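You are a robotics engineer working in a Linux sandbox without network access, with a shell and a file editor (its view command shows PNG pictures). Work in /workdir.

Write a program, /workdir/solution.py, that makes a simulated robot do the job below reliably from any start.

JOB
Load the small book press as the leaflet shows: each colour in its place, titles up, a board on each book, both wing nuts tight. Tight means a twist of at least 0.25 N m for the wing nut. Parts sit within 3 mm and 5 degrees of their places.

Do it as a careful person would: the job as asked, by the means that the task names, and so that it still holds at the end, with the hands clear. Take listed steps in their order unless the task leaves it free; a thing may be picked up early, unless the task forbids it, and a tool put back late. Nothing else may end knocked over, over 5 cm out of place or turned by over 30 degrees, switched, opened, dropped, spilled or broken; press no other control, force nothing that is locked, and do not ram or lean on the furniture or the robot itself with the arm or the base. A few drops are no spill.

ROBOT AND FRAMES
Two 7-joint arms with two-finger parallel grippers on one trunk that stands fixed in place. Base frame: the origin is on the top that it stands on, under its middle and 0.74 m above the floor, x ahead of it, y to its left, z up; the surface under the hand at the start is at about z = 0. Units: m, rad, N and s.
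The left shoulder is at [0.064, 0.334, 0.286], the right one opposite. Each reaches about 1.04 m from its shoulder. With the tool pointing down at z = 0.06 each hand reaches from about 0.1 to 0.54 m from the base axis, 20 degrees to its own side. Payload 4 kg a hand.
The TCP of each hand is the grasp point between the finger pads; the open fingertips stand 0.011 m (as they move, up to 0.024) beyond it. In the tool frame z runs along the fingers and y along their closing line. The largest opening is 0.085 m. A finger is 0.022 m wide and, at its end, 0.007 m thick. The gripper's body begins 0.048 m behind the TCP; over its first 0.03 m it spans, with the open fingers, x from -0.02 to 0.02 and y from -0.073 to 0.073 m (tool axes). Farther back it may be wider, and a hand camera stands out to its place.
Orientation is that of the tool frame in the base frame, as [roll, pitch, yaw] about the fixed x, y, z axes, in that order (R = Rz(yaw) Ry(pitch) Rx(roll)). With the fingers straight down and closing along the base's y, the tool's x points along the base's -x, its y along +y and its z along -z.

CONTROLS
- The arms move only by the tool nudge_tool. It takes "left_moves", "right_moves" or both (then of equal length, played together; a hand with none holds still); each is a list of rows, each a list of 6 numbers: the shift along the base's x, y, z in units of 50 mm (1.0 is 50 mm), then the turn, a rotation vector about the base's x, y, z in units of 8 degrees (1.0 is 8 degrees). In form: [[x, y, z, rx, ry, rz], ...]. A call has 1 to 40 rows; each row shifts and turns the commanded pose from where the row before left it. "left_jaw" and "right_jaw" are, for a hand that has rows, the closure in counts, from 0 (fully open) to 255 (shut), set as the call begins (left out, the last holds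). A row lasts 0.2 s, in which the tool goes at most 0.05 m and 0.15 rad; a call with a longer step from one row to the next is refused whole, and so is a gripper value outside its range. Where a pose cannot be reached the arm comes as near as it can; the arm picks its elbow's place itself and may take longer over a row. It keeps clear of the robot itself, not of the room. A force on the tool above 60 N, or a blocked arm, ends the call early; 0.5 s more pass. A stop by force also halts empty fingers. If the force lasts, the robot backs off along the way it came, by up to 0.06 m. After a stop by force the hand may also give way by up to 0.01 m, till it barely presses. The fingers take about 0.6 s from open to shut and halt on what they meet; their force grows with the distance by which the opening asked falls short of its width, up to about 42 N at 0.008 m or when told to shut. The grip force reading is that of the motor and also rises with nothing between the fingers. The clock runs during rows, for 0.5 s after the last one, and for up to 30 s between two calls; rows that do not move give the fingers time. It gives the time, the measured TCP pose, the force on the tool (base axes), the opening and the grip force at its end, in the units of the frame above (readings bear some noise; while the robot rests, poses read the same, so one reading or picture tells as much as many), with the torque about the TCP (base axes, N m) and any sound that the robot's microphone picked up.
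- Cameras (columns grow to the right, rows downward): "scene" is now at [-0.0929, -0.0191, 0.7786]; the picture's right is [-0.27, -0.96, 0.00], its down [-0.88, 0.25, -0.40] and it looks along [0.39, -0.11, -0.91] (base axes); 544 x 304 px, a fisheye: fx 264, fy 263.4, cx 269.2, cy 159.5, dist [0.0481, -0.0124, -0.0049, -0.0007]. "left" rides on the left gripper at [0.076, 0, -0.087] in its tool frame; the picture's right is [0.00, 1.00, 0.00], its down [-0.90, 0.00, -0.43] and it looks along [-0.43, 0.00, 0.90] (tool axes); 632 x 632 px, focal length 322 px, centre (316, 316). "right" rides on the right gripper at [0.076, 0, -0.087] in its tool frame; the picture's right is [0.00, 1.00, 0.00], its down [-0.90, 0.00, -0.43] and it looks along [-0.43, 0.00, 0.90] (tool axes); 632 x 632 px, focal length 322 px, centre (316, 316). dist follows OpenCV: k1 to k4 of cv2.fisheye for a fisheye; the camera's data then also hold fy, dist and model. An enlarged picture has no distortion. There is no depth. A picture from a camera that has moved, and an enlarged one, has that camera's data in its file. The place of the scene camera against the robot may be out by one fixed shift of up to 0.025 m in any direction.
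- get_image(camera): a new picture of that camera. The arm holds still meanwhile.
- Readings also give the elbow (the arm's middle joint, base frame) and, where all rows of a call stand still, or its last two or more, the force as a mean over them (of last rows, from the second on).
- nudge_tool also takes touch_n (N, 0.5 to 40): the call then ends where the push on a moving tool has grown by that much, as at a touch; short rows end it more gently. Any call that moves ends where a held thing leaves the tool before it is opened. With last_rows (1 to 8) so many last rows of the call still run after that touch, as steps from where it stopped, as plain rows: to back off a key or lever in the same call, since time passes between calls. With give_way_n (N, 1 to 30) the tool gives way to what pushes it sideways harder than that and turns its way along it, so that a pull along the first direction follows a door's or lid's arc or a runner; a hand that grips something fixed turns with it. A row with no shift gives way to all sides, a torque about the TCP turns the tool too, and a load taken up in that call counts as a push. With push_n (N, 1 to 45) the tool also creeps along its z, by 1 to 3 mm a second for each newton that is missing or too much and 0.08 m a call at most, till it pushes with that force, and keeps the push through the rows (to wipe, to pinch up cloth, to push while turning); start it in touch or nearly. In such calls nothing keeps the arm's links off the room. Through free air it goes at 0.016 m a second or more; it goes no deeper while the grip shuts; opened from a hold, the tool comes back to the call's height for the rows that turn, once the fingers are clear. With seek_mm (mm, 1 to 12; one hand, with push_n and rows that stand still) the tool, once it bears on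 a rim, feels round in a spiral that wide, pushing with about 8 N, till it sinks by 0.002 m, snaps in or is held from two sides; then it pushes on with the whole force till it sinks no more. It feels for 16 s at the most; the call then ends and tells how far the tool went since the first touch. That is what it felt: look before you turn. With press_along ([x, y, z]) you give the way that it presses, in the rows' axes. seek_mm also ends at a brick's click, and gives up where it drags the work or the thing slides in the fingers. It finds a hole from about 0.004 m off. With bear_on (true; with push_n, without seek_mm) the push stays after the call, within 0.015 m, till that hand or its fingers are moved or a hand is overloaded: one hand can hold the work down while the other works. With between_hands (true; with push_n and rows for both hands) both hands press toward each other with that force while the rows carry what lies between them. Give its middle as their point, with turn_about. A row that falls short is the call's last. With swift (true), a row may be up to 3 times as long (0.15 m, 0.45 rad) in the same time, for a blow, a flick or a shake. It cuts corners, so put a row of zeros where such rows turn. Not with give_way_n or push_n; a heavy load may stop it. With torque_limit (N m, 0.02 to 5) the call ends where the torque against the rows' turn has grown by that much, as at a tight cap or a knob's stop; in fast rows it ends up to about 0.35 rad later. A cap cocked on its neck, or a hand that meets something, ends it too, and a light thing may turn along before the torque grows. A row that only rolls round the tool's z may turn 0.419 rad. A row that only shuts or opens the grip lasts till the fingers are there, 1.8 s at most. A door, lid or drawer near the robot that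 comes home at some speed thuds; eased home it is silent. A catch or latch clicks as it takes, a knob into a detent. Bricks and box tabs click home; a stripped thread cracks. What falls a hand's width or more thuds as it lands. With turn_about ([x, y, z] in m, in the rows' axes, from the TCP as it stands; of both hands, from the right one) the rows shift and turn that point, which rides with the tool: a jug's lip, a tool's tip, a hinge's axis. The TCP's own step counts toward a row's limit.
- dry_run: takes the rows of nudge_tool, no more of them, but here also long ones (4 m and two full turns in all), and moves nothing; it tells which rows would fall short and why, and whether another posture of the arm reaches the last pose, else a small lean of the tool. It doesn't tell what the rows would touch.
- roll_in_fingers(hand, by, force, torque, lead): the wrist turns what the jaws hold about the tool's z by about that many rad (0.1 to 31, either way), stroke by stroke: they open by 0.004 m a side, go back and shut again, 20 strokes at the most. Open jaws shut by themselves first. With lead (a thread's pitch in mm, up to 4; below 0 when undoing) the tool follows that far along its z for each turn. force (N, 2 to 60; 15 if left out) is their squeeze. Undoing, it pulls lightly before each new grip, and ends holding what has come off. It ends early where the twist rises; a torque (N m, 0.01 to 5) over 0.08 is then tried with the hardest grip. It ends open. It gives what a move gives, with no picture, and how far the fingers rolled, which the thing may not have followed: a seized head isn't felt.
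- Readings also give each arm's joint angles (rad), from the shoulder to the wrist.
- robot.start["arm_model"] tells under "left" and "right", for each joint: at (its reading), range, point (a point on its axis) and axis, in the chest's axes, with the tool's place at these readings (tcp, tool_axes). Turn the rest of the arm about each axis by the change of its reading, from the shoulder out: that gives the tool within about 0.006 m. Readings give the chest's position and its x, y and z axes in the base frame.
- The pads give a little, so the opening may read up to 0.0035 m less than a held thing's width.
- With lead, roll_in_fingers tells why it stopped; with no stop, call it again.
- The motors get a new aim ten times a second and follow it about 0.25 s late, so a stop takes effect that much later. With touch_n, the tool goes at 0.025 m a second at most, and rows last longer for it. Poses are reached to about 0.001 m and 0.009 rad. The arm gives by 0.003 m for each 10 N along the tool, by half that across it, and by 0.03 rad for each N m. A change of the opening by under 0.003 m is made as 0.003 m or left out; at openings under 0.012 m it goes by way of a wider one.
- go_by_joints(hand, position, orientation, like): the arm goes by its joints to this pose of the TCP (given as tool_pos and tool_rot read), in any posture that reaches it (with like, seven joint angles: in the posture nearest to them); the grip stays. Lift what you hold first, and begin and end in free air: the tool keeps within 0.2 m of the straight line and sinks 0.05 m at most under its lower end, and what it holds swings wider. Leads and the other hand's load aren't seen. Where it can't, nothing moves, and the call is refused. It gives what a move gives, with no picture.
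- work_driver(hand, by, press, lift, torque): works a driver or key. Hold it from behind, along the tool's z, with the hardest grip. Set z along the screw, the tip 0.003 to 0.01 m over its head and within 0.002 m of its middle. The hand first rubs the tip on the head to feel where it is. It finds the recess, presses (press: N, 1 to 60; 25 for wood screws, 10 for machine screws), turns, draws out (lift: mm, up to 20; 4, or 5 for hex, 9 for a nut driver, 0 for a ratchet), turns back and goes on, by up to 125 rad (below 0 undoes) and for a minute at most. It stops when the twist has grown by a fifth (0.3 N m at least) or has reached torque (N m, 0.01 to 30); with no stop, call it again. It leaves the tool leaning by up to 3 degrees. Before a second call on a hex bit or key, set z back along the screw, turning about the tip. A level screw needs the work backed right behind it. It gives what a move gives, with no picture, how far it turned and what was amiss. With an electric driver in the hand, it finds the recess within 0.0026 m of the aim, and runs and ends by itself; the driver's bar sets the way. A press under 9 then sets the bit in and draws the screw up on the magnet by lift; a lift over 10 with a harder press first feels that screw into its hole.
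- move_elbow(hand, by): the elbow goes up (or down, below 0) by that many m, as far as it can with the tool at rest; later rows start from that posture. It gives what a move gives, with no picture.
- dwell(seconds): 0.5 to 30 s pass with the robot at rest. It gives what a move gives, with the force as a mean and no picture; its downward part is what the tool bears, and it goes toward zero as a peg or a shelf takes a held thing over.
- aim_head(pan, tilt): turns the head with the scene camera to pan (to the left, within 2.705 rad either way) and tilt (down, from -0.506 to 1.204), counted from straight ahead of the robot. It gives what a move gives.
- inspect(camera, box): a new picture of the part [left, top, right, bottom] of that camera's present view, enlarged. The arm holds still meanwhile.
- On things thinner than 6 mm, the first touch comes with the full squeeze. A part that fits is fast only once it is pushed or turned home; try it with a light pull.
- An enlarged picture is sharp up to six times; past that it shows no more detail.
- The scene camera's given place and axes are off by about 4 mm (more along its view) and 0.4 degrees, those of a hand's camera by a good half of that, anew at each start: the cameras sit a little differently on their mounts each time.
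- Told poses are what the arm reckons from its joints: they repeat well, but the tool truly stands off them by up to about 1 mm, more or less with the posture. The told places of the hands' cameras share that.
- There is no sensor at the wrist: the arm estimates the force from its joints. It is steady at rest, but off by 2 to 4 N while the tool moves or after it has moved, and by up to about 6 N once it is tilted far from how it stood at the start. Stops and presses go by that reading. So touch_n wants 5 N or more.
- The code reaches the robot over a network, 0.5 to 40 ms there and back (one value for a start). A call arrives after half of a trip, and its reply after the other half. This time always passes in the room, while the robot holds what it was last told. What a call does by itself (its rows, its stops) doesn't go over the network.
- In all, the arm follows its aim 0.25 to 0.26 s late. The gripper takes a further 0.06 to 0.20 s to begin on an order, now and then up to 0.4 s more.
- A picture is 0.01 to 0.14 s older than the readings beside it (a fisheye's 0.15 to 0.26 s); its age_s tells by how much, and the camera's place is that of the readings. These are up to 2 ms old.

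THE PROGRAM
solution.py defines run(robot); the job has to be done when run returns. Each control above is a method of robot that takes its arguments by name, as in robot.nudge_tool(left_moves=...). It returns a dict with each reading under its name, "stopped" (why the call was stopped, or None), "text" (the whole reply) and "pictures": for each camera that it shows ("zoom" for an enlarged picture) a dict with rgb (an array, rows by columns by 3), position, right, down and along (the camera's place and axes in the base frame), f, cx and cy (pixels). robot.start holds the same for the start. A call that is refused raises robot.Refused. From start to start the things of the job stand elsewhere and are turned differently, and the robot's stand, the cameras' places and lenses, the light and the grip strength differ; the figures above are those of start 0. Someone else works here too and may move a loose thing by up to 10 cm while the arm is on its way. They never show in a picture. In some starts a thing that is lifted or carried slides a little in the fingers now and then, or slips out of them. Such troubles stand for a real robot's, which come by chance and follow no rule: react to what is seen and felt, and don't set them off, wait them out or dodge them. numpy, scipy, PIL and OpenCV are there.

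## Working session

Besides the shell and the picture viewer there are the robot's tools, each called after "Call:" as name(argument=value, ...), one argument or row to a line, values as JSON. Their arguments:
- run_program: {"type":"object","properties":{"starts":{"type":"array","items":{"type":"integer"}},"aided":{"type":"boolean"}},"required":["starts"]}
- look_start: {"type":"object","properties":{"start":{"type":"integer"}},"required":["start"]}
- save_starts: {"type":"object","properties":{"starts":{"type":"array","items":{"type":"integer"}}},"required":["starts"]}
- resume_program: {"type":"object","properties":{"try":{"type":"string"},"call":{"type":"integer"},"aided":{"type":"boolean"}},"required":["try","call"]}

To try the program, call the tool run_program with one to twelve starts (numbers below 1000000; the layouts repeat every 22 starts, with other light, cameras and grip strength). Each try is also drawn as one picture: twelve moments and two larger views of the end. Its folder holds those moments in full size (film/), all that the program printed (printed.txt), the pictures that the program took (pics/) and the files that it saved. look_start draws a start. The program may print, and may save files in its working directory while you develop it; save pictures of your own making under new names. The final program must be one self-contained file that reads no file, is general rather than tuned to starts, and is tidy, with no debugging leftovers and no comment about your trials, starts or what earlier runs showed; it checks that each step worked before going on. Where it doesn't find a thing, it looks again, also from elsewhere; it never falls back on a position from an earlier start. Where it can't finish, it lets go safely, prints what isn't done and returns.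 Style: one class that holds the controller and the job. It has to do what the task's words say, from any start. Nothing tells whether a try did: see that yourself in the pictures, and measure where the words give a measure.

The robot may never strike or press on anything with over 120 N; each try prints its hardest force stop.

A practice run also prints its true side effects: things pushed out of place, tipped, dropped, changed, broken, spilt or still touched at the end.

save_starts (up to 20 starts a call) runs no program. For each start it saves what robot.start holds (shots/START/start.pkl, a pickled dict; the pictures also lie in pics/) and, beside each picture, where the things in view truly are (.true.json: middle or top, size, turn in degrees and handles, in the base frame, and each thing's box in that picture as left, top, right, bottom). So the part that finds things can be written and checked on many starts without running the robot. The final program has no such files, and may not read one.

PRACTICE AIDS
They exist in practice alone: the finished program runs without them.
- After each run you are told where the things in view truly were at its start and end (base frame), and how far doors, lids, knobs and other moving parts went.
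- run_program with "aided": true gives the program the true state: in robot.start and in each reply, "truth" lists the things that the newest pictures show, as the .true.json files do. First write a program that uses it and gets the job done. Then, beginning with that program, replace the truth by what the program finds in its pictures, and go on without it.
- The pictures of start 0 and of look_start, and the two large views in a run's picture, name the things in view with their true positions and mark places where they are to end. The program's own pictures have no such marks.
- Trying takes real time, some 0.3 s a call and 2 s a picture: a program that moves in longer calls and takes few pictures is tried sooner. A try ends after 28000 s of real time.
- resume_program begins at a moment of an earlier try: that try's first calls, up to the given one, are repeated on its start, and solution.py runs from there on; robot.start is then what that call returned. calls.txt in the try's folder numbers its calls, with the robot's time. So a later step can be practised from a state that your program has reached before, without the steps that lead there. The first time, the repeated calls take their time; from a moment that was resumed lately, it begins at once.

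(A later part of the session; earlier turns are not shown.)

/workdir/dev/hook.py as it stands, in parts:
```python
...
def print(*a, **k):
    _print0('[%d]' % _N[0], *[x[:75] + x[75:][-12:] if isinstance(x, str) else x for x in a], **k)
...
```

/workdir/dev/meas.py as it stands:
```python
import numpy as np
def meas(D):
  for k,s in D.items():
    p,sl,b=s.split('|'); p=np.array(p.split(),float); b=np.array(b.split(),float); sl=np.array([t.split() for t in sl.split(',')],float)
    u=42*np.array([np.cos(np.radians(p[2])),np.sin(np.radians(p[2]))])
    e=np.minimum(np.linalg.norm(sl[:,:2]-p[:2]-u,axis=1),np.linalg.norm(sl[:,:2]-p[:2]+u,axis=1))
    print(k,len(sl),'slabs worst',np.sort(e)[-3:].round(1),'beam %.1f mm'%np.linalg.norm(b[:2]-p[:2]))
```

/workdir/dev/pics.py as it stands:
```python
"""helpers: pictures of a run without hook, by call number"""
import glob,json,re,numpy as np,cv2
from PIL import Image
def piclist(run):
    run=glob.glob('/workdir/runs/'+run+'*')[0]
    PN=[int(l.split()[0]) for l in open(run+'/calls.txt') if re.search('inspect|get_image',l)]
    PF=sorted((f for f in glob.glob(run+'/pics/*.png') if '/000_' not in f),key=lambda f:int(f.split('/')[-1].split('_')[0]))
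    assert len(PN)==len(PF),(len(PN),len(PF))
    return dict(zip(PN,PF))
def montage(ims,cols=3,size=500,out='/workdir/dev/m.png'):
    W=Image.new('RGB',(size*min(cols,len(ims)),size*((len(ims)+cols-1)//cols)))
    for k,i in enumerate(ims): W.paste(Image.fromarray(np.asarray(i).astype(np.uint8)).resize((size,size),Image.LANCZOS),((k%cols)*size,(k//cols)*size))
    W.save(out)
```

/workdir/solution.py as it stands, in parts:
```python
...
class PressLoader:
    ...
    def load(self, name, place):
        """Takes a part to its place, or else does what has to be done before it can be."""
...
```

Call:
run_program(
  starts=[216,217,218,219,220,221,222,223,224,225,226,227],
)

```text
start 216: the program ran to its end; ended at 1172 s after 632 calls; force stops 0; side effects: none; picture: runs/091_start216/film.png
truly, at the start (base frame, m): small book press middle [0.326, -0.156, 0.066], turned -164.0 degrees; miniature book middle [0.36, 0.155, 0.011], turned -89.0 degrees; pressing board middle [0.256, -0.329, 0.009], turned -89.0 degrees; miniature book middle [0.263, 0.238, 0.011], turned -94.0 degrees; pressing board middle [0.261, -0.411, 0.009], turned -86.0 degrees; miniature book middle [0.261, 0.074, 0.011], turned -90.0 degrees; pressing board middle [0.266, -0.493, 0.009], turned -84.0 degrees; miniature book middle [0.359, 0.073, 0.011], turned -89.0 degrees; pressing board middle [0.354, -0.323, 0.009], turned -89.0 degrees; miniature book middle [0.262, 0.156, 0.011], turned -94.0 degrees; pressing board middle [0.359, -0.405, 0.009], turned -86.0 degrees; miniature book middle [0.361, 0.237, 0.011], turned -90.0 degrees; pressing board middle [0.364, -0.487, 0.009], turned -84.0 degrees; press beam middle [0.441, -0.4, 0.013], turned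 -87.0 degrees; steel collar middle [0.44, 0.18, 0.009], turned -91.0 degrees; steel collar middle [0.44, 0.13, 0.009], turned -91.0 degrees
truly, at the end (base frame, m): small book press middle [0.326, -0.156, 0.066], turned -165.0 degrees; miniature book middle [0.367, -0.146, 0.029], turned -164.0 degrees; pressing board middle [0.367, -0.145, 0.086], turned 15.0 degrees; pressing board middle [0.367, -0.146, 0.063], turned 16.0 degrees; miniature book middle [0.367, -0.146, 0.052], turned -165.0 degrees; pressing board middle [0.286, -0.168, 0.063], turned 16.0 degrees; miniature book middle [0.286, -0.169, 0.052], turned -164.0 degrees; pressing board middle [0.286, -0.168, 0.086], turned 16.0 degrees; miniature book middle [0.367, -0.146, 0.075], turned -164.0 degrees; pressing board middle [0.368, -0.147, 0.04], turned 16.0 degrees; miniature book middle [0.286, -0.168, 0.075], turned -164.0 degrees; pressing board middle [0.286, -0.169, 0.04], turned 15.0 degrees; press beam middle [0.326, -0.157, 0.1], turned 15.0 degrees; steel collar middle [0.228, -0.184, 0.113], turned -135.0 degrees; steel collar middle [0.424, -0.13, 0.113], turned -105.0 degrees; wing nut middle [0.425, -0.129, 0.13], turned 168.0 degrees
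The press is loaded and both wing nuts are tight.

start 217: the program ran to its end; ended at 1244 s after 659 calls; force stops 0; side effects: none; picture: runs/091_start217/film.png
truly, at the start (base frame, m): small book press middle [0.351, -0.144, 0.066], turned 177.0 degrees; miniature book middle [0.354, 0.151, 0.011], turned -86.0 degrees; pressing board middle [0.264, -0.324, 0.009], turned -98.0 degrees; miniature book middle [0.253, 0.229, 0.011], turned -91.0 degrees; pressing board middle [0.255, -0.406, 0.009], turned -95.0 degrees; miniature book middle [0.259, 0.065, 0.011], turned -87.0 degrees; pressing board middle [0.246, -0.487, 0.009], turned -93.0 degrees; miniature book middle [0.357, 0.069, 0.011], turned -86.0 degrees; pressing board middle [0.361, -0.335, 0.009], turned -98.0 degrees; miniature book middle [0.256, 0.147, 0.011], turned -91.0 degrees; pressing board middle [0.352, -0.416, 0.009], turned -95.0 degrees; miniature book middle [0.35, 0.233, 0.011], turned -87.0 degrees; pressing board middle [0.343, -0.498, 0.009], turned -93.0 degrees; press beam middle [0.435, -0.426, 0.013], turned -96.0 degrees; steel collar middle [0.433, 0.179, 0.009], turned -88.0 degrees; steel collar middle [0.435, 0.129, 0.009], turned -88.0 degrees
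truly, at the end (base frame, m): small book press middle [0.352, -0.144, 0.066], turned 177.0 degrees; miniature book middle [0.393, -0.145, 0.029], turned 177.0 degrees; pressing board middle [0.309, -0.142, 0.063], turned -3.0 degrees; pressing board middle [0.394, -0.145, 0.086], turned -3.0 degrees; miniature book middle [0.394, -0.145, 0.052], turned 177.0 degrees; pressing board middle [0.309, -0.141, 0.086], turned -3.0 degrees; miniature book middle [0.309, -0.141, 0.052], turned 177.0 degrees; pressing board middle [0.394, -0.146, 0.063], turned -3.0 degrees; miniature book middle [0.394, -0.146, 0.075], turned 177.0 degrees; pressing board middle [0.393, -0.146, 0.04], turned -3.0 degrees; miniature book middle [0.309, -0.141, 0.075], turned 177.0 degrees; pressing board middle [0.309, -0.141, 0.04], turned -2.0 degrees; press beam middle [0.352, -0.144, 0.1], turned -3.0 degrees; steel collar middle [0.454, -0.15, 0.113], turned -121.0 degrees; steel collar middle [0.25, -0.139, 0.113], turned -113.0 degrees; wing nut middle [0.453, -0.149, 0.13], turned 122.0 degrees
Setback: the black is not where it was seen.
The press is loaded and both wing nuts are tight.

start 218: the program ran to its end; ended at 1255 s after 673 calls; force stops 0; side effects: none; picture: runs/091_start218/film.png
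truly, at the start (base frame, m): small book press middle [0.299, -0.121, 0.066], turned -155.0 degrees; miniature book middle [0.37, 0.17, 0.011], turned -88.0 degrees; pressing board middle [0.266, -0.304, 0.009], turned -95.0 degrees; miniature book middle [0.272, 0.252, 0.011], turned -93.0 degrees; pressing board middle [0.261, -0.385, 0.009], turned -92.0 degrees; miniature book middle [0.272, 0.088, 0.011], turned -89.0 degrees; pressing board middle [0.257, -0.467, 0.009], turned -90.0 degrees; miniature book middle [0.37, 0.088, 0.011], turned -88.0 degrees; pressing board middle [0.363, -0.308, 0.009], turned -95.0 degrees; miniature book middle [0.272, 0.17, 0.011], turned -93.0 degrees; pressing board middle [0.359, -0.39, 0.009], turned -92.0 degrees; miniature book middle [0.37, 0.252, 0.011], turned -89.0 degrees; pressing board middle [0.355, -0.472, 0.009], turned -90.0 degrees; press beam middle [0.442, -0.395, 0.013], turned -93.0 degrees; steel collar middle [0.45, 0.195, 0.009], turned -90.0 degrees; steel collar middle [0.45, 0.145, 0.009], turned -90.0 degrees
truly, at the end (base frame, m): small book press middle [0.299, -0.121, 0.066], turned -155.0 degrees; miniature book middle [0.337, -0.103, 0.029], turned -155.0 degrees; pressing board middle [0.261, -0.14, 0.086], turned 25.0 degrees; pressing board middle [0.337, -0.104, 0.086], turned 25.0 degrees; miniature book middle [0.338, -0.104, 0.052], turned -155.0 degrees; pressing board middle [0.337, -0.103, 0.04], turned 25.0 degrees; miniature book middle [0.262, -0.138, 0.052], turned -155.0 degrees; pressing board middle [0.337, -0.104, 0.063], turned 25.0 degrees; miniature book middle [0.338, -0.103, 0.075], turned -155.0 degrees; pressing board middle [0.261, -0.139, 0.04], turned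 25.0 degrees; miniature book middle [0.262, -0.139, 0.075], turned -155.0 degrees; pressing board middle [0.262, -0.14, 0.063], turned 25.0 degrees; press beam middle [0.3, -0.122, 0.1], turned 25.0 degrees; steel collar middle [0.392, -0.079, 0.113], turned -125.0 degrees; steel collar middle [0.206, -0.163, 0.113], turned -126.0 degrees; wing nut middle [0.206, -0.164, 0.13], turned -19.0 degrees
Setback: the board is not where it was seen.
The press is loaded and both wing nuts are tight.

start 219: the program ran to its end; ended at 1348 s after 716 calls; force stops 0; side effects: none; picture: runs/091_start219/film.png
truly, at the start (base frame, m): small book press middle [0.313, -0.1, 0.066], turned -162.0 degrees; miniature book middle [0.357, 0.157, 0.011], turned -85.0 degrees; pressing board middle [0.272, -0.328, 0.009], turned -92.0 degrees; miniature book middle [0.254, 0.233, 0.011], turned -90.0 degrees; pressing board middle [0.272, -0.41, 0.009], turned -89.0 degrees; miniature book middle [0.264, 0.069, 0.011], turned -86.0 degrees; pressing board middle [0.272, -0.492, 0.009], turned -87.0 degrees; miniature book middle [0.362, 0.075, 0.011], turned -85.0 degrees; pressing board middle [0.37, -0.328, 0.009], turned -92.0 degrees; miniature book middle [0.259, 0.151, 0.011], turned -90.0 degrees; pressing board middle [0.37, -0.41, 0.009], turned -89.0 degrees; miniature book middle [0.352, 0.239, 0.011], turned -86.0 degrees; pressing board middle [0.37, -0.492, 0.009], turned -87.0 degrees; press beam middle [0.453, -0.41, 0.013], turned -90.0 degrees; steel collar middle [0.435, 0.187, 0.009], turned -87.0 degrees; steel collar middle [0.438, 0.137, 0.009], turned -87.0 degrees
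truly, at the end (base frame, m): small book press middle [0.313, -0.1, 0.066], turned -162.0 degrees; miniature book middle [0.354, -0.087, 0.029], turned -162.0 degrees; pressing board middle [0.353, -0.087, 0.063], turned 18.0 degrees; pressing board middle [0.354, -0.087, 0.04], turned 18.0 degrees; miniature book middle [0.354, -0.087, 0.052], turned -162.0 degrees; pressing board middle [0.274, -0.113, 0.086], turned 18.0 degrees; miniature book middle [0.273, -0.114, 0.052], turned -162.0 degrees; pressing board middle [0.273, -0.114, 0.063], turned 18.0 degrees; miniature book middle [0.354, -0.087, 0.075], turned -161.0 degrees; pressing board middle [0.273, -0.113, 0.04], turned 18.0 degrees; miniature book middle [0.273, -0.113, 0.075], turned -162.0 degrees; pressing board middle [0.354, -0.086, 0.086], turned 18.0 degrees; press beam middle [0.312, -0.1, 0.1], turned 18.0 degrees; steel collar middle [0.216, -0.131, 0.113], turned -129.0 degrees; steel collar middle [0.41, -0.069, 0.113], turned -99.0 degrees; wing nut middle [0.41, -0.068, 0.129], turned 78.0 degrees
Setback: the left hand did not get to its aim (stopped in row 6 (left hand): the held thing left the tool; the commanded pose is now the measured one).
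The press is loaded and both wing nuts are tight.

start 220: the program ran to its end; ended at 1360 s after 708 calls; force stops 0; side effects: none; picture: runs/091_start220/film.png
truly, at the start (base frame, m): small book press middle [0.363, -0.128, 0.066], turned -91.0 degrees; miniature book middle [0.37, 0.17, 0.011], turned -88.0 degrees; pressing board middle [0.272, -0.328, 0.009], turned -92.0 degrees; miniature book middle [0.272, 0.252, 0.011], turned -93.0 degrees; pressing board middle [0.272, -0.41, 0.009], turned -89.0 degrees; miniature book middle [0.272, 0.088, 0.011], turned -89.0 degrees; pressing board middle [0.272, -0.492, 0.009], turned -87.0 degrees; miniature book middle [0.37, 0.088, 0.011], turned -88.0 degrees; pressing board middle [0.37, -0.328, 0.009], turned -92.0 degrees; miniature book middle [0.272, 0.17, 0.011], turned -93.0 degrees; pressing board middle [0.37, -0.41, 0.009], turned -89.0 degrees; miniature book middle [0.37, 0.252, 0.011], turned -89.0 degrees; pressing board middle [0.37, -0.492, 0.009], turned -87.0 degrees; press beam middle [0.453, -0.41, 0.013], turned -90.0 degrees; steel collar middle [0.45, 0.195, 0.009], turned -90.0 degrees; steel collar middle [0.45, 0.145, 0.009], turned -90.0 degrees
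truly, at the end (base frame, m): small book press middle [0.363, -0.128, 0.066], turned -91.0 degrees; miniature book middle [0.365, -0.086, 0.029], turned -91.0 degrees; pressing board middle [0.363, -0.17, 0.04], turned -91.0 degrees; miniature book middle [0.363, -0.17, 0.029], turned -91.0 degrees; pressing board middle [0.365, -0.086, 0.086], turned -91.0 degrees; miniature book middle [0.364, -0.086, 0.052], turned -91.0 degrees; pressing board middle [0.363, -0.17, 0.086], turned -91.0 degrees; miniature book middle [0.363, -0.17, 0.052], turned -91.0 degrees; pressing board middle [0.365, -0.087, 0.04], turned -92.0 degrees; miniature book middle [0.365, -0.085, 0.075], turned -92.0 degrees; pressing board middle [0.365, -0.086, 0.063], turned -92.0 degrees; miniature book middle [0.364, -0.17, 0.075], turned -92.0 degrees; pressing board middle [0.363, -0.17, 0.063], turned -91.0 degrees; press beam middle [0.364, -0.128, 0.1], turned 89.0 degrees; steel collar middle [0.361, -0.23, 0.113], turned -128.0 degrees; wing nut middle [0.366, -0.026, 0.13], turned 127.0 degrees
Setback: the red is not where it was seen.
Setback: the nut is not where it was seen.
The press is loaded and both wing nuts are tight.

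start 221: the program ran to its end; ended at 1244 s after 673 calls; force stops 0; side effects: none; picture: runs/091_start221/film.png
truly, at the start (base frame, m): small book press middle [0.328, -0.129, 0.066], turned -129.0 degrees; miniature book middle [0.37, 0.17, 0.011], turned -88.0 degrees; pressing board middle [0.272, -0.328, 0.009], turned -92.0 degrees; miniature book middle [0.272, 0.252, 0.011], turned -93.0 degrees; pressing board middle [0.272, -0.41, 0.009], turned -89.0 degrees; miniature book middle [0.272, 0.088, 0.011], turned -89.0 degrees; pressing board middle [0.272, -0.492, 0.009], turned -87.0 degrees; miniature book middle [0.37, 0.088, 0.011], turned -88.0 degrees; pressing board middle [0.37, -0.328, 0.009], turned -92.0 degrees; miniature book middle [0.272, 0.17, 0.011], turned -93.0 degrees; pressing board middle [0.37, -0.41, 0.009], turned -89.0 degrees; miniature book middle [0.37, 0.252, 0.011], turned -89.0 degrees; pressing board middle [0.37, -0.492, 0.009], turned -87.0 degrees; press beam middle [0.453, -0.41, 0.013], turned -90.0 degrees; steel collar middle [0.45, 0.195, 0.009], turned -90.0 degrees; steel collar middle [0.45, 0.145, 0.009], turned -90.0 degrees
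truly, at the end (base frame, m): small book press middle [0.327, -0.128, 0.066], turned -131.0 degrees; pressing board middle [0.3, -0.159, 0.04], turned -131.0 degrees; miniature book middle [0.3, -0.16, 0.029], turned -131.0 degrees; pressing board middle [0.301, -0.159, 0.086], turned -131.0 degrees; miniature book middle [0.355, -0.096, 0.052], turned -131.0 degrees; pressing board middle [0.355, -0.097, 0.04], turned -131.0 degrees; miniature book middle [0.3, -0.159, 0.052], turned -131.0 degrees; pressing board middle [0.356, -0.097, 0.086], turned -131.0 degrees; miniature book middle [0.356, -0.095, 0.075], turned -131.0 degrees; pressing board middle [0.355, -0.096, 0.063], turned -131.0 degrees; miniature book middle [0.301, -0.159, 0.075], turned -131.0 degrees; pressing board middle [0.3, -0.159, 0.063], turned -131.0 degrees; press beam middle [0.329, -0.128, 0.1], turned 49.0 degrees; steel collar middle [0.261, -0.205, 0.113], turned -131.0 degrees; wing nut middle [0.394, -0.051, 0.129], turned 100.0 degrees; wing nut middle [0.26, -0.204, 0.13], turned -12.0 degrees
Setback: the yellow is not where it was seen.
The press is loaded and both wing nuts are tight.

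start 222: the program ran to its end; ended at 1178 s after 645 calls; force stops 0; side effects: none; picture: runs/091_start222/film.png
truly, at the start (base frame, m): small book press middle [0.334, -0.116, 0.066], turned 149.0 degrees; miniature book middle [0.365, 0.163, 0.011], turned -88.0 degrees; pressing board middle [0.271, -0.335, 0.009], turned -92.0 degrees; miniature book middle [0.267, 0.246, 0.011], turned -93.0 degrees; pressing board middle [0.27, -0.417, 0.009], turned -89.0 degrees; miniature book middle [0.266, 0.082, 0.011], turned -89.0 degrees; pressing board middle [0.27, -0.499, 0.009], turned -87.0 degrees; miniature book middle [0.364, 0.081, 0.011], turned -88.0 degrees; pressing board middle [0.369, -0.336, 0.009], turned -92.0 degrees; miniature book middle [0.267, 0.164, 0.011], turned -93.0 degrees; pressing board middle [0.368, -0.418, 0.009], turned -89.0 degrees; miniature book middle [0.365, 0.245, 0.011], turned -89.0 degrees; pressing board middle [0.368, -0.5, 0.009], turned -87.0 degrees; press beam middle [0.451, -0.418, 0.013], turned -90.0 degrees; steel collar middle [0.445, 0.188, 0.009], turned -90.0 degrees; steel collar middle [0.444, 0.138, 0.009], turned -90.0 degrees
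truly, at the end (base frame, m): small book press middle [0.334, -0.116, 0.066], turned 149.0 degrees; miniature book middle [0.37, -0.138, 0.029], turned 149.0 degrees; pressing board middle [0.298, -0.095, 0.04], turned -32.0 degrees; pressing board middle [0.298, -0.095, 0.086], turned -31.0 degrees; miniature book middle [0.371, -0.139, 0.052], turned 148.0 degrees; pressing board middle [0.299, -0.095, 0.063], turned -31.0 degrees; miniature book middle [0.299, -0.095, 0.052], turned 149.0 degrees; pressing board middle [0.371, -0.139, 0.04], turned -31.0 degrees; miniature book middle [0.37, -0.139, 0.075], turned 148.0 degrees; pressing board middle [0.37, -0.137, 0.086], turned -31.0 degrees; miniature book middle [0.299, -0.095, 0.075], turned 148.0 degrees; pressing board middle [0.371, -0.139, 0.063], turned -31.0 degrees; press beam middle [0.336, -0.116, 0.1], turned -31.0 degrees; steel collar middle [0.248, -0.064, 0.113], turned -122.0 degrees; steel collar middle [0.421, -0.17, 0.113], turned -122.0 degrees; wing nut middle [0.421, -0.17, 0.129], turned 101.0 degrees
The press is loaded and both wing nuts are tight.

start 223: the program ran to its end; ended at 1170 s after 637 calls; force stops 0; side effects: none; picture: runs/091_start223/film.png
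truly, at the start (base frame, m): small book press middle [0.352, 0.204, 0.066], turned -38.0 degrees; miniature book middle [0.37, 0.47, 0.011], turned -88.0 degrees; pressing board middle [0.259, -0.026, 0.009], turned -91.0 degrees; miniature book middle [0.272, 0.552, 0.011], turned -93.0 degrees; pressing board middle [0.26, -0.108, 0.009], turned -88.0 degrees; miniature book middle [0.272, 0.388, 0.011], turned -89.0 degrees; pressing board middle [0.262, -0.19, 0.009], turned -86.0 degrees; miniature book middle [0.37, 0.388, 0.011], turned -88.0 degrees; pressing board middle [0.357, -0.024, 0.009], turned -91.0 degrees; miniature book middle [0.272, 0.47, 0.011], turned -93.0 degrees; pressing board middle [0.358, -0.106, 0.009], turned -88.0 degrees; miniature book middle [0.37, 0.552, 0.011], turned -89.0 degrees; pressing board middle [0.36, -0.188, 0.009], turned -86.0 degrees; press beam middle [0.441, -0.104, 0.013], turned -89.0 degrees; steel collar middle [0.45, 0.495, 0.009], turned -90.0 degrees; steel collar middle [0.45, 0.445, 0.009], turned -90.0 degrees
truly, at the end (base frame, m): small book press middle [0.352, 0.204, 0.066], turned -38.0 degrees; miniature book middle [0.319, 0.229, 0.029], turned -38.0 degrees; pressing board middle [0.386, 0.18, 0.063], turned -38.0 degrees; miniature book middle [0.386, 0.179, 0.029], turned -38.0 degrees; pressing board middle [0.386, 0.179, 0.086], turned -38.0 degrees; miniature book middle [0.319, 0.231, 0.052], turned -37.0 degrees; pressing board middle [0.319, 0.23, 0.086], turned -37.0 degrees; miniature book middle [0.386, 0.179, 0.052], turned -38.0 degrees; pressing board middle [0.319, 0.23, 0.04], turned -38.0 degrees; miniature book middle [0.319, 0.23, 0.075], turned -37.0 degrees;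 pressing board middle [0.385, 0.179, 0.04], turned -37.0 degrees; miniature book middle [0.385, 0.179, 0.075], turned -38.0 degrees; pressing board middle [0.319, 0.23, 0.063], turned -38.0 degrees; press beam middle [0.352, 0.204, 0.1], turned -38.0 degrees; steel collar middle [0.432, 0.141, 0.113], turned -158.0 degrees; steel collar middle [0.272, 0.267, 0.113], turned -129.0 degrees
The press is loaded and both wing nuts are tight.

start 224: the program ran to its end; ended at 1212 s after 646 calls; force stops 0; side effects: none; picture: runs/091_start224/film.png
truly, at the start (base frame, m): small book press middle [0.306, -0.188, 0.066], turned -23.0 degrees; miniature book middle [0.36, 0.108, 0.011], turned -91.0 degrees; pressing board middle [0.254, -0.37, 0.009], turned -100.0 degrees; miniature book middle [0.267, 0.195, 0.011], turned -96.0 degrees; pressing board middle [0.243, -0.451, 0.009], turned -97.0 degrees; miniature book middle [0.258, 0.031, 0.011], turned -92.0 degrees; pressing board middle [0.231, -0.532, 0.009], turned -95.0 degrees; miniature book middle [0.356, 0.026, 0.011], turned -91.0 degrees; pressing board middle [0.351, -0.383, 0.009], turned -100.0 degrees; miniature book middle [0.262, 0.113, 0.011], turned -96.0 degrees; pressing board middle [0.34, -0.465, 0.009], turned -97.0 degrees; miniature book middle [0.364, 0.19, 0.011], turned -92.0 degrees; pressing board middle [0.328, -0.546, 0.009], turned -95.0 degrees; press beam middle [0.422, -0.476, 0.013], turned -98.0 degrees; steel collar middle [0.441, 0.129, 0.009], turned -93.0 degrees; steel collar middle [0.439, 0.079, 0.009], turned -93.0 degrees
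truly, at the end (base frame, m): small book press middle [0.306, -0.188, 0.066], turned -23.0 degrees; miniature book middle [0.267, -0.172, 0.029], turned -23.0 degrees; pressing board middle [0.267, -0.172, 0.063], turned -23.0 degrees; miniature book middle [0.344, -0.203, 0.029], turned -23.0 degrees; pressing board middle [0.267, -0.172, 0.04], turned -23.0 degrees; miniature book middle [0.267, -0.171, 0.052], turned -23.0 degrees; pressing board middle [0.267, -0.171, 0.086], turned -23.0 degrees; miniature book middle [0.344, -0.204, 0.052], turned -23.0 degrees; pressing board middle [0.344, -0.204, 0.04], turned -23.0 degrees; miniature book middle [0.266, -0.171, 0.075], turned -23.0 degrees; pressing board middle [0.344, -0.204, 0.086], turned -23.0 degrees; miniature book middle [0.344, -0.204, 0.075], turned -23.0 degrees; pressing board middle [0.344, -0.205, 0.063], turned -23.0 degrees; press beam middle [0.305, -0.187, 0.1], turned -23.0 degrees; steel collar middle [0.212, -0.148, 0.113], turned -146.0 degrees; steel collar middle [0.4, -0.227, 0.113], turned -116.0 degrees
The press is loaded and both wing nuts are tight.

start 225: the program ran to its end; ended at 1350 s after 704 calls; force stops 0; side effects: none; picture: runs/091_start225/film.png
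truly, at the start (base frame, m): small book press middle [0.357, -0.136, 0.066], turned 176.0 degrees; miniature book middle [0.37, 0.12, 0.011], turned -88.0 degrees; pressing board middle [0.269, -0.375, 0.009], turned -92.0 degrees; miniature book middle [0.272, 0.202, 0.011], turned -93.0 degrees; pressing board middle [0.268, -0.457, 0.009], turned -89.0 degrees; miniature book middle [0.272, 0.038, 0.011], turned -89.0 degrees; pressing board middle [0.268, -0.539, 0.009], turned -87.0 degrees; miniature book middle [0.37, 0.038, 0.011], turned -88.0 degrees; pressing board middle [0.367, -0.375, 0.009], turned -92.0 degrees; miniature book middle [0.272, 0.12, 0.011], turned -93.0 degrees; pressing board middle [0.366, -0.457, 0.009], turned -89.0 degrees; miniature book middle [0.37, 0.202, 0.011], turned -89.0 degrees; pressing board middle [0.366, -0.539, 0.009], turned -87.0 degrees; press beam middle [0.449, -0.458, 0.013], turned -90.0 degrees; steel collar middle [0.45, 0.145, 0.009], turned -90.0 degrees; steel collar middle [0.45, 0.095, 0.009], turned -90.0 degrees
truly, at the end (base frame, m): small book press middle [0.357, -0.135, 0.066], turned 176.0 degrees; miniature book middle [0.399, -0.138, 0.029], turned 176.0 degrees; pressing board middle [0.316, -0.133, 0.063], turned -4.0 degrees; pressing board middle [0.316, -0.133, 0.04], turned -4.0 degrees; miniature book middle [0.4, -0.138, 0.052], turned 176.0 degrees; pressing board middle [0.316, -0.132, 0.086], turned -4.0 degrees; miniature book middle [0.316, -0.132, 0.052], turned 176.0 degrees; pressing board middle [0.4, -0.137, 0.063], turned -4.0 degrees; miniature book middle [0.4, -0.137, 0.075], turned 175.0 degrees; pressing board middle [0.399, -0.138, 0.04], turned -4.0 degrees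; miniature book middle [0.316, -0.132, 0.075], turned 176.0 degrees; pressing board middle [0.4, -0.138, 0.086], turned -4.0 degrees; press beam middle [0.358, -0.136, 0.1], turned -4.0 degrees; steel collar middle [0.458, -0.143, 0.113], turned -124.0 degrees; steel collar middle [0.255, -0.129, 0.113], turned -124.0 degrees; wing nut middle [0.459, -0.143, 0.129], turned 88.0 degrees
Setback: the blue has slid too far in the fingers.
Setback: the left hand did not get to its aim (stopped in row 5 (left hand): the held thing left the tool; the commanded pose is now the measured one).
The press is loaded and both wing nuts are tight.

start 226: the program ran to its end; ended at 1384 s after 460 calls; force stops 0; side effects: none; picture: runs/091_start226/film.png
truly, at the start (base frame, m): small book press middle [0.363, -0.11, 0.066], turned 59.0 degrees; miniature book middle [0.37, 0.17, 0.011], turned -88.0 degrees; pressing board middle [0.255, -0.332, 0.009], turned -88.0 degrees; miniature book middle [0.272, 0.252, 0.011], turned -93.0 degrees; pressing board middle [0.262, -0.414, 0.009], turned -85.0 degrees; miniature book middle [0.272, 0.088, 0.011], turned -89.0 degrees; pressing board middle [0.268, -0.495, 0.009], turned -83.0 degrees; miniature book middle [0.37, 0.088, 0.011], turned -88.0 degrees; pressing board middle [0.353, -0.324, 0.009], turned -88.0 degrees; miniature book middle [0.272, 0.17, 0.011], turned -93.0 degrees; pressing board middle [0.359, -0.406, 0.009], turned -85.0 degrees; miniature book middle [0.37, 0.252, 0.011], turned -89.0 degrees; pressing board middle [0.366, -0.488, 0.009], turned -83.0 degrees; press beam middle [0.442, -0.4, 0.013], turned -86.0 degrees; steel collar middle [0.45, 0.195, 0.009],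 turned -90.0 degrees; steel collar middle [0.45, 0.145, 0.009], turned -90.0 degrees
truly, at the end (base frame, m): small book press middle [0.363, -0.11, 0.066], turned 59.0 degrees; miniature book middle [0.354, 0.192, 0.011], turned -75.0 degrees; pressing board middle [0.255, -0.332, 0.009], turned -88.0 degrees; miniature book middle [0.272, 0.252, 0.011], turned -93.0 degrees; pressing board middle [0.262, -0.414, 0.009], turned -85.0 degrees; miniature book middle [0.272, 0.088, 0.011], turned -89.0 degrees; pressing board middle [0.268, -0.495, 0.009], turned -83.0 degrees; miniature book middle [0.37, 0.088, 0.011], turned -88.0 degrees; pressing board middle [0.353, -0.324, 0.009], turned -88.0 degrees; miniature book middle [0.272, 0.171, 0.011], turned -93.0 degrees; pressing board middle [0.359, -0.406, 0.009], turned -85.0 degrees; miniature book middle [0.37, 0.252, 0.011], turned -89.0 degrees; pressing board middle [0.366, -0.488, 0.009], turned -83.0 degrees; press beam middle [0.442, -0.4, 0.013], turned -86.0 degrees; steel collar middle [0.45, 0.195, 0.009], turned -90.0 degrees; steel collar middle [0.45, 0.145, 0.009], turned -90.0 degrees
Setback: the left hand did not get to its aim (stopped in row 8 (left hand): the held thing left the tool; the commanded pose is now the measured one).
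Not done: load the red, load the blue, load the board, load the board, load the green, load the yellow, load the board, load the board, load the purple, load the black, load the board, load the board, load the beam, load the collar, load the collar, load the nut, load the nut, tighten the wing nuts.

start 227: the program ran to its end; ended at 1142 s after 627 calls; force stops 0; side effects: none; picture: runs/091_start227/film.png
truly, at the start (base frame, m): small book press middle [0.377, -0.128, 0.066], turned -83.0 degrees; miniature book middle [0.381, 0.148, 0.011], turned 92.0 degrees; pressing board middle [0.272, -0.328, 0.009], turned -92.0 degrees; miniature book middle [0.259, 0.232, 0.011], turned -91.0 degrees; pressing board middle [0.272, -0.41, 0.009], turned -89.0 degrees; miniature book middle [0.266, 0.068, 0.011], turned -87.0 degrees; pressing board middle [0.272, -0.492, 0.009], turned -87.0 degrees; miniature book middle [0.364, 0.072, 0.011], turned -86.0 degrees; pressing board middle [0.37, -0.328, 0.009], turned -92.0 degrees; miniature book middle [0.263, 0.15, 0.011], turned -91.0 degrees; pressing board middle [0.37, -0.41, 0.009], turned -89.0 degrees; miniature book middle [0.357, 0.236, 0.011], turned -87.0 degrees; pressing board middle [0.37, -0.492, 0.009], turned -87.0 degrees; press beam middle [0.453, -0.41, 0.013], turned -90.0 degrees; steel collar middle [0.44, 0.182, 0.009], turned -88.0 degrees; steel collar middle [0.442, 0.132, 0.009], turned -88.0 degrees
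truly, at the end (base frame, m): small book press middle [0.377, -0.128, 0.066], turned -83.0 degrees; miniature book middle [0.372, -0.086, 0.029], turned -82.0 degrees; pressing board middle [0.373, -0.086, 0.063], turned -83.0 degrees; miniature book middle [0.382, -0.17, 0.029], turned -83.0 degrees; pressing board middle [0.372, -0.086, 0.086], turned -83.0 degrees; miniature book middle [0.372, -0.087, 0.052], turned -83.0 degrees; pressing board middle [0.384, -0.17, 0.086], turned -83.0 degrees; miniature book middle [0.384, -0.171, 0.052], turned -83.0 degrees; pressing board middle [0.383, -0.17, 0.04], turned -83.0 degrees; miniature book middle [0.372, -0.087, 0.075], turned -83.0 degrees; pressing board middle [0.372, -0.087, 0.04], turned -83.0 degrees; miniature book middle [0.383, -0.171, 0.075], turned -83.0 degrees; pressing board middle [0.384, -0.171, 0.063], turned -83.0 degrees; press beam middle [0.377, -0.129, 0.1], turned 97.0 degrees; steel collar middle [0.39, -0.23, 0.113], turned -110.0 degrees; wing nut middle [0.364, -0.027, 0.13], turned 109.0 degrees
The press is loaded and both wing nuts are tight.
```

```bash
cd /workdir && md5sum solution.py && python3 - <<'E'
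import sys; sys.path.insert(0,'dev')
from meas import meas
meas({
216:"326 -156 -164.5|367 -146,367 -145,367 -146,367 -146,286 -168,286 -169,286 -168,367 -146,368 -147,286 -168,286 -169|326 -157",
217:"352 -144 177|393 -145,309 -142,394 -145,394 -145,309 -141,309 -141,394 -146,394 -146,393 -146,309 -141,309 -141|352 -144",
218:"299 -121 -155|337 -103,261 -140,337 -104,338 -104,337 -103,262 -138,337 -104,338 -103,261 -139,262 -139,262 -140|300 -122",
219:"313 -100 -162|354 -87,353 -87,354 -87,354 -87,274 -113,273 -114,273 -114,354 -87,273 -113,273 -113,354 -86|312 -100",
220:"363 -128 -91|365 -86,363 -170,363 -170,365 -86,364 -86,363 -170,363 -170,365 -87,365 -85,365 -86,364 -170,363 -170|364 -128",
221:"327 -128 -131|300 -159,300 -160,301 -159,355 -96,355 -97,300 -159,356 -97,356 -95,355 -96,301 -159,300 -159|329 -128",
222:"334 -116 149|370 -138,298 -95,298 -95,371 -139,299 -95,299 -95,371 -139,370 -139,370 -137,299 -95,371 -139|336 -116",
223:"352 204 -38|319 229,386 180,386 179,386 179,319 231,319 230,386 179,319 230,319 230,385 179,385 179,319 230|352 204",
224:"306 -188 -23|267 -172,267 -172,344 -203,267 -172,267 -171,267 -171,344 -204,344 -204,266 -171,344 -204,344 -204,344 -205|305 -187",
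225:"357 -135 176|399 -138,316 -133,316 -133,400 -138,316 -132,316 -132,400 -137,400 -137,399 -138,316 -132,400 -138|358 -136",
227:"377 -128 -83|372 -86,373 -86,382 -170,372 -86,372 -87,384 -170,384 -171,383 -170,372 -87,372 -87,383 -171,384 -171|377 -129",
})
E
sed -n 40,140p runs/091_start226/calls.txt | awk '{printf "%s:%s:%s ",$1,$2,substr($4,1,3)} END{print ""}'; python3 - <<'E'
import sys,json; sys.path.insert(0,'dev')
from pics import *
P=piclist('091_start226')
for n,f in P.items():
    if 42<n<135:
        j=json.load(open(f[:-3]+'json')); print(n,np.round(j['position'],3),round(j['f']),end=' | ')
E
```

```text
b5dc63446a7efe559c3ebab4fef1d948  solution.py
216 11 slabs worst [1.8 1.8 2.7] beam 1.0 mm
217 11 slabs worst [1.3 1.3 1.5] beam 0.0 mm
218 11 slabs worst [1.3 1.3 1.6] beam 1.4 mm
219 11 slabs worst [1.1 1.1 1.5] beam 1.0 mm
220 12 slabs worst [1.6 1.6 1.7] beam 1.0 mm
221 11 slabs worst [1.7 1.7 1.9] beam 2.0 mm
222 11 slabs worst [1.7 1.7 1.7] beam 2.0 mm
223 12 slabs worst [1.2 1.2 2.1] beam 0.0 mm
224 12 slabs worst [0.9 1.5 1.6] beam 1.4 mm
225 11 slabs worst [1.3 1.4 1.4] beam 1.4 mm
227 12 slabs worst [1.9 2.3 2.3] beam 1.0 mm
40:69.1:ins 41:69.2:ins 42:69.2:ins 43:69.3:ins 44:69.4:ins 45:71.2:dry 46:77.9:nud 47:78.8:nud 48:83.4:nud 49:83.4:ins 50:84.4:nud 51:88.7:nud 52:88.8:ins 53:90.2:nud 54:91.9:nud 55:93.5:nud 56:94.4:nud 57:96.7:nud 58:96.7:ins 59:101.5:nud 60:101.5:ins 61:106.2:nud 62:106.3:ins 63:121.1:nud 64:121.2:ins 65:125.9:nud 66:125.9:ins 67:130.2:nud 68:130.3:ins 69:135.0:nud 70:135.0:ins 71:139.8:nud 72:139.8:ins 73:155.2:dry 74:158.7:nud 75:159.6:nud 76:164.1:nud 77:164.2:ins 78:165.2:nud 79:169.5:nud 80:169.5:ins 81:171.1:nud 82:174.5:nud 83:175.4:nud 84:180.7:nud 85:186.9:nud 86:188.2:nud 87:189.9:nud 88:191.0:nud 89:192.5:nud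 90:197.9:nud 91:197.9:ins 92:202.8:nud 93:202.9:ins 94:207.8:nud 95:207.8:ins 96:219.6:nud 97:219.7:ins 98:224.4:nud 99:224.4:ins 100:236.6:nud 101:236.6:ins 102:241.3:nud 103:241.4:ins 104:246.1:nud 105:246.1:ins 106:262.3:dry 107:266.6:nud 108:267.5:nud 109:272.0:nud 110:272.0:ins 111:273.1:nud 112:277.4:nud 113:277.4:ins 114:279.0:nud 115:282.1:nud 116:283.1:nud 117:288.4:nud 118:294.5:nud 119:295.8:nud 120:297.7:nud 121:298.8:nud 122:300.4:nud 123:306.7:nud 124:306.7:ins 125:311.6:nud 126:311.7:ins 127:316.6:nud 128:316.6:ins 129:327.6:nud 130:327.6:ins 131:332.4:nud 132:332.4:ins 133:343.5:nud 134:343.6:ins 135:348.3:nud 136:348.3:ins 137:353.1:nud 138:353.1:ins 139:368.7:dry 140:372.4:nud 
43 [0.427 0.221 0.338] 1918 | 44 [0.427 0.221 0.338] 1723 | 49 [0.26  0.167 0.175] 1255 | 52 [0.259 0.168 0.105] 862 | 58 [0.266 0.126 0.278] 434 | 60 [0.434 0.123 0.277] 429 | 62 [0.346 0.266 0.278] 462 | 64 [0.434 0.246 0.278] 1495 | 66 [0.362 0.097 0.278] 1564 | 68 [ 0.266 -0.114  0.278] 403 | 70 [ 0.417 -0.189  0.278] 399 | 72 [ 0.402 -0.021  0.278] 442 | 77 [0.348 0.166 0.186] 1155 | 80 [0.348 0.168 0.116] 813 | 91 [0.181 0.14  0.278] 458 | 93 [0.348 0.113 0.277] 420 | 95 [0.279 0.267 0.278] 462 | 97 [0.361 0.209 0.278] 1393 | 99 [0.258 0.076 0.277] 1412 | 101 [ 0.267 -0.113  0.278] 402 | 103 [ 0.418 -0.189  0.278] 400 | 105 [ 0.401 -0.02   0.278] 442 | 110 [0.337 0.13  0.184] 1155 | 113 [0.336 0.13  0.115] 813 | 124 [0.18  0.14  0.277] 456 | 126 [0.347 0.111 0.277] 418 | 128 [0.28  0.267 0.278] 464 | 130 [0.36  0.208 0.278] 1432 | 132 [0.259 0.076 0.278] 1588 | 134 [ 0.267 -0.113  0.278] 402 | 
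```

View /workdir/runs/091_start226/film.png

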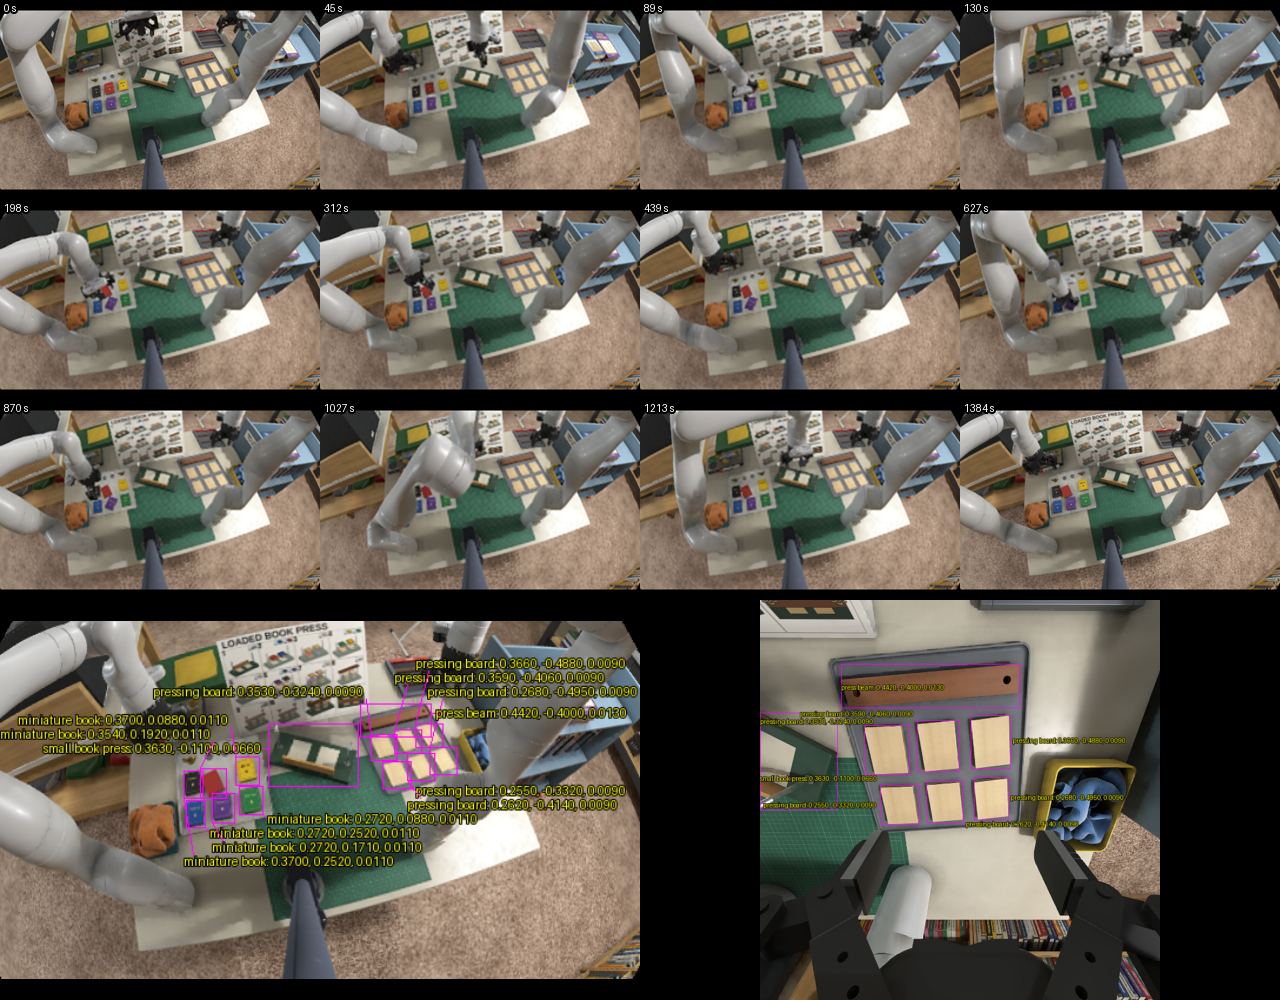

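```bash
cd /workdir && md5sum solution.py old/final_f.py && wc -l solution.py && grep -n -i -E "open\(|pickle|truth|debug|start [0-9]|np\.load|imread|hook" solution.py | head; ls; ls -d */ | head -30
```

```text
b5dc63446a7efe559c3ebab4fef1d948  solution.py
b5dc63446a7efe559c3ebab4fef1d948  old/final_f.py
1883 solution.py
__pycache__
build.sh
chaos.sh
dev
old
pics
runs
shots
solution.py
src
start0
__pycache__/
dev/
old/
pics/
runs/
shots/
src/
start0/
```

```bash
cd /workdir && grep -n "def " src/e_job.py && d=$(ls -d */091_start226* 2>/dev/null || find . -maxdepth 3 -name "091_start226*"); echo $d; head -80 $d/printed.txt
```

```text
9:def errand_of(hand, name, opening=0.0, width=0.0):
14:def camera_of(picture):
21:def in_units(rows):
26:def without(items, item):
30:def other_than(hand):
37:    def __init__(self, robot):
61:    def tool(self, hand):
66:    def width(self, hand):
69:    def holds(self, hand, width):
72:    def roll(self, hand):
77:    def winding(self, hand):
81:    def torque(self, hand, rolls=()):
89:    def nudge(self, hand, rows, opening=None, **options):
104:    def rows_to(self, hand, goals, stride, swing=0.12):
119:    def move(self, hand, *goals, opening=None, stride=0.03):
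127:    def lower(self, hand, goal, stride=1 * MM, force=7):
132:    def descend(self, hand, goal):
138:    def travel(self, hand, goal, opening=None):
145:    def reaches(self, hand, *goals):
155:    def settle(self, hand, goal, points, within):
163:    def spin(self, hand, angle, step, **options):
169:    def jaws(self, hand, opening):
172:    def release(self, hand, opening):
177:    def berth(self, hand):
181:    def park(self, hand):
194:    def make_room(self, hand):
202:    def look(self, hand, points=None):
220:    def look_at(self, hand, name, pose):
223:    def orbit(self, hand, point, points, rolls=(-2.1, 0, 2.1), aside=0.096):
233:    def fit_press(self, views, pose, reach=4 * MM):
236:    def see_press(self, hand, views):
246:    def find_press(self):
260:    def calibrate(self, hand, press):
277:    def missing(self, name):
280:    def beyond(self, points):
284:    def believable(self, part):
293:    def wanted(self, part, besides=()):
298:    def survey(self, names):
318:    def hunt(self, name, point):
342:    def check_sighting(self, hand, name, pose):
355:    def see_clutter(self, hand, part):
366:    def locate(self, name):
383:    def hands_for(self, point):
386:    def solids(self, hand, but=None, posts=True):
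394:    def obstacles(self, hand, but=None):
397:    def covered(self, name, pose):
404:    def effort(self, hand, tool):
413:    def plan(self, hand, part, goals, exact):
446:    def confirm(self, hand, part, least):
457:    def take(self, plan):
490:    def in_hand(self, hand, view, name, held):
502:    def put_down(self, hand, goal):
510:    def free_spots(self, hand, part, rests):
523:    def rearrange(self, part):
539:    def make_way(self, part):
551:    def stack(self, hand, name, held, place):
574:    def sight_post(self, hand, name, held, top):
596:    def swung(self, hand, name, held):
600:    def thread(self, hand, name, held, place):
623:    def press_home(self, hand):
640:    def stray(self, hand, entry, tolerance):
663:    def review(self, hand, entry):
674:    def load(self, name, place):
704:    def see_nut(self, hand, entry):
716:    def reach_nut(self, hand, nut, sense):
726:    def wind_nut(self, hand, sink):
741:    def leave_nut(self, hand):
745:    def turn_nut(self, hand, nut, sink):
750:    def pull_tight(self, hand, nut, sink):
762:    def tighten(self, hand):
780:    def set_right(self, hand, board):
800:    def close(self):
823:    def prepare(self):
839:    def let_go(self):
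847:    def recover(self):
864:    def uppermost(self, entry):
869:    def work(self):
887:    def run(self):
904:def run(robot):
runs/091_start226
Setback: the left hand did not get to its aim (stopped in row 8 (left hand): the held thing left the tool; the commanded pose is now the measured one).
Not done: load the red, load the blue, load the board, load the board, load the green, load the yellow, load the board, load the board, load the purple, load the black, load the board, load the board, load the beam, load the collar, load the collar, load the nut, load the nut, tighten the wing nuts.
```

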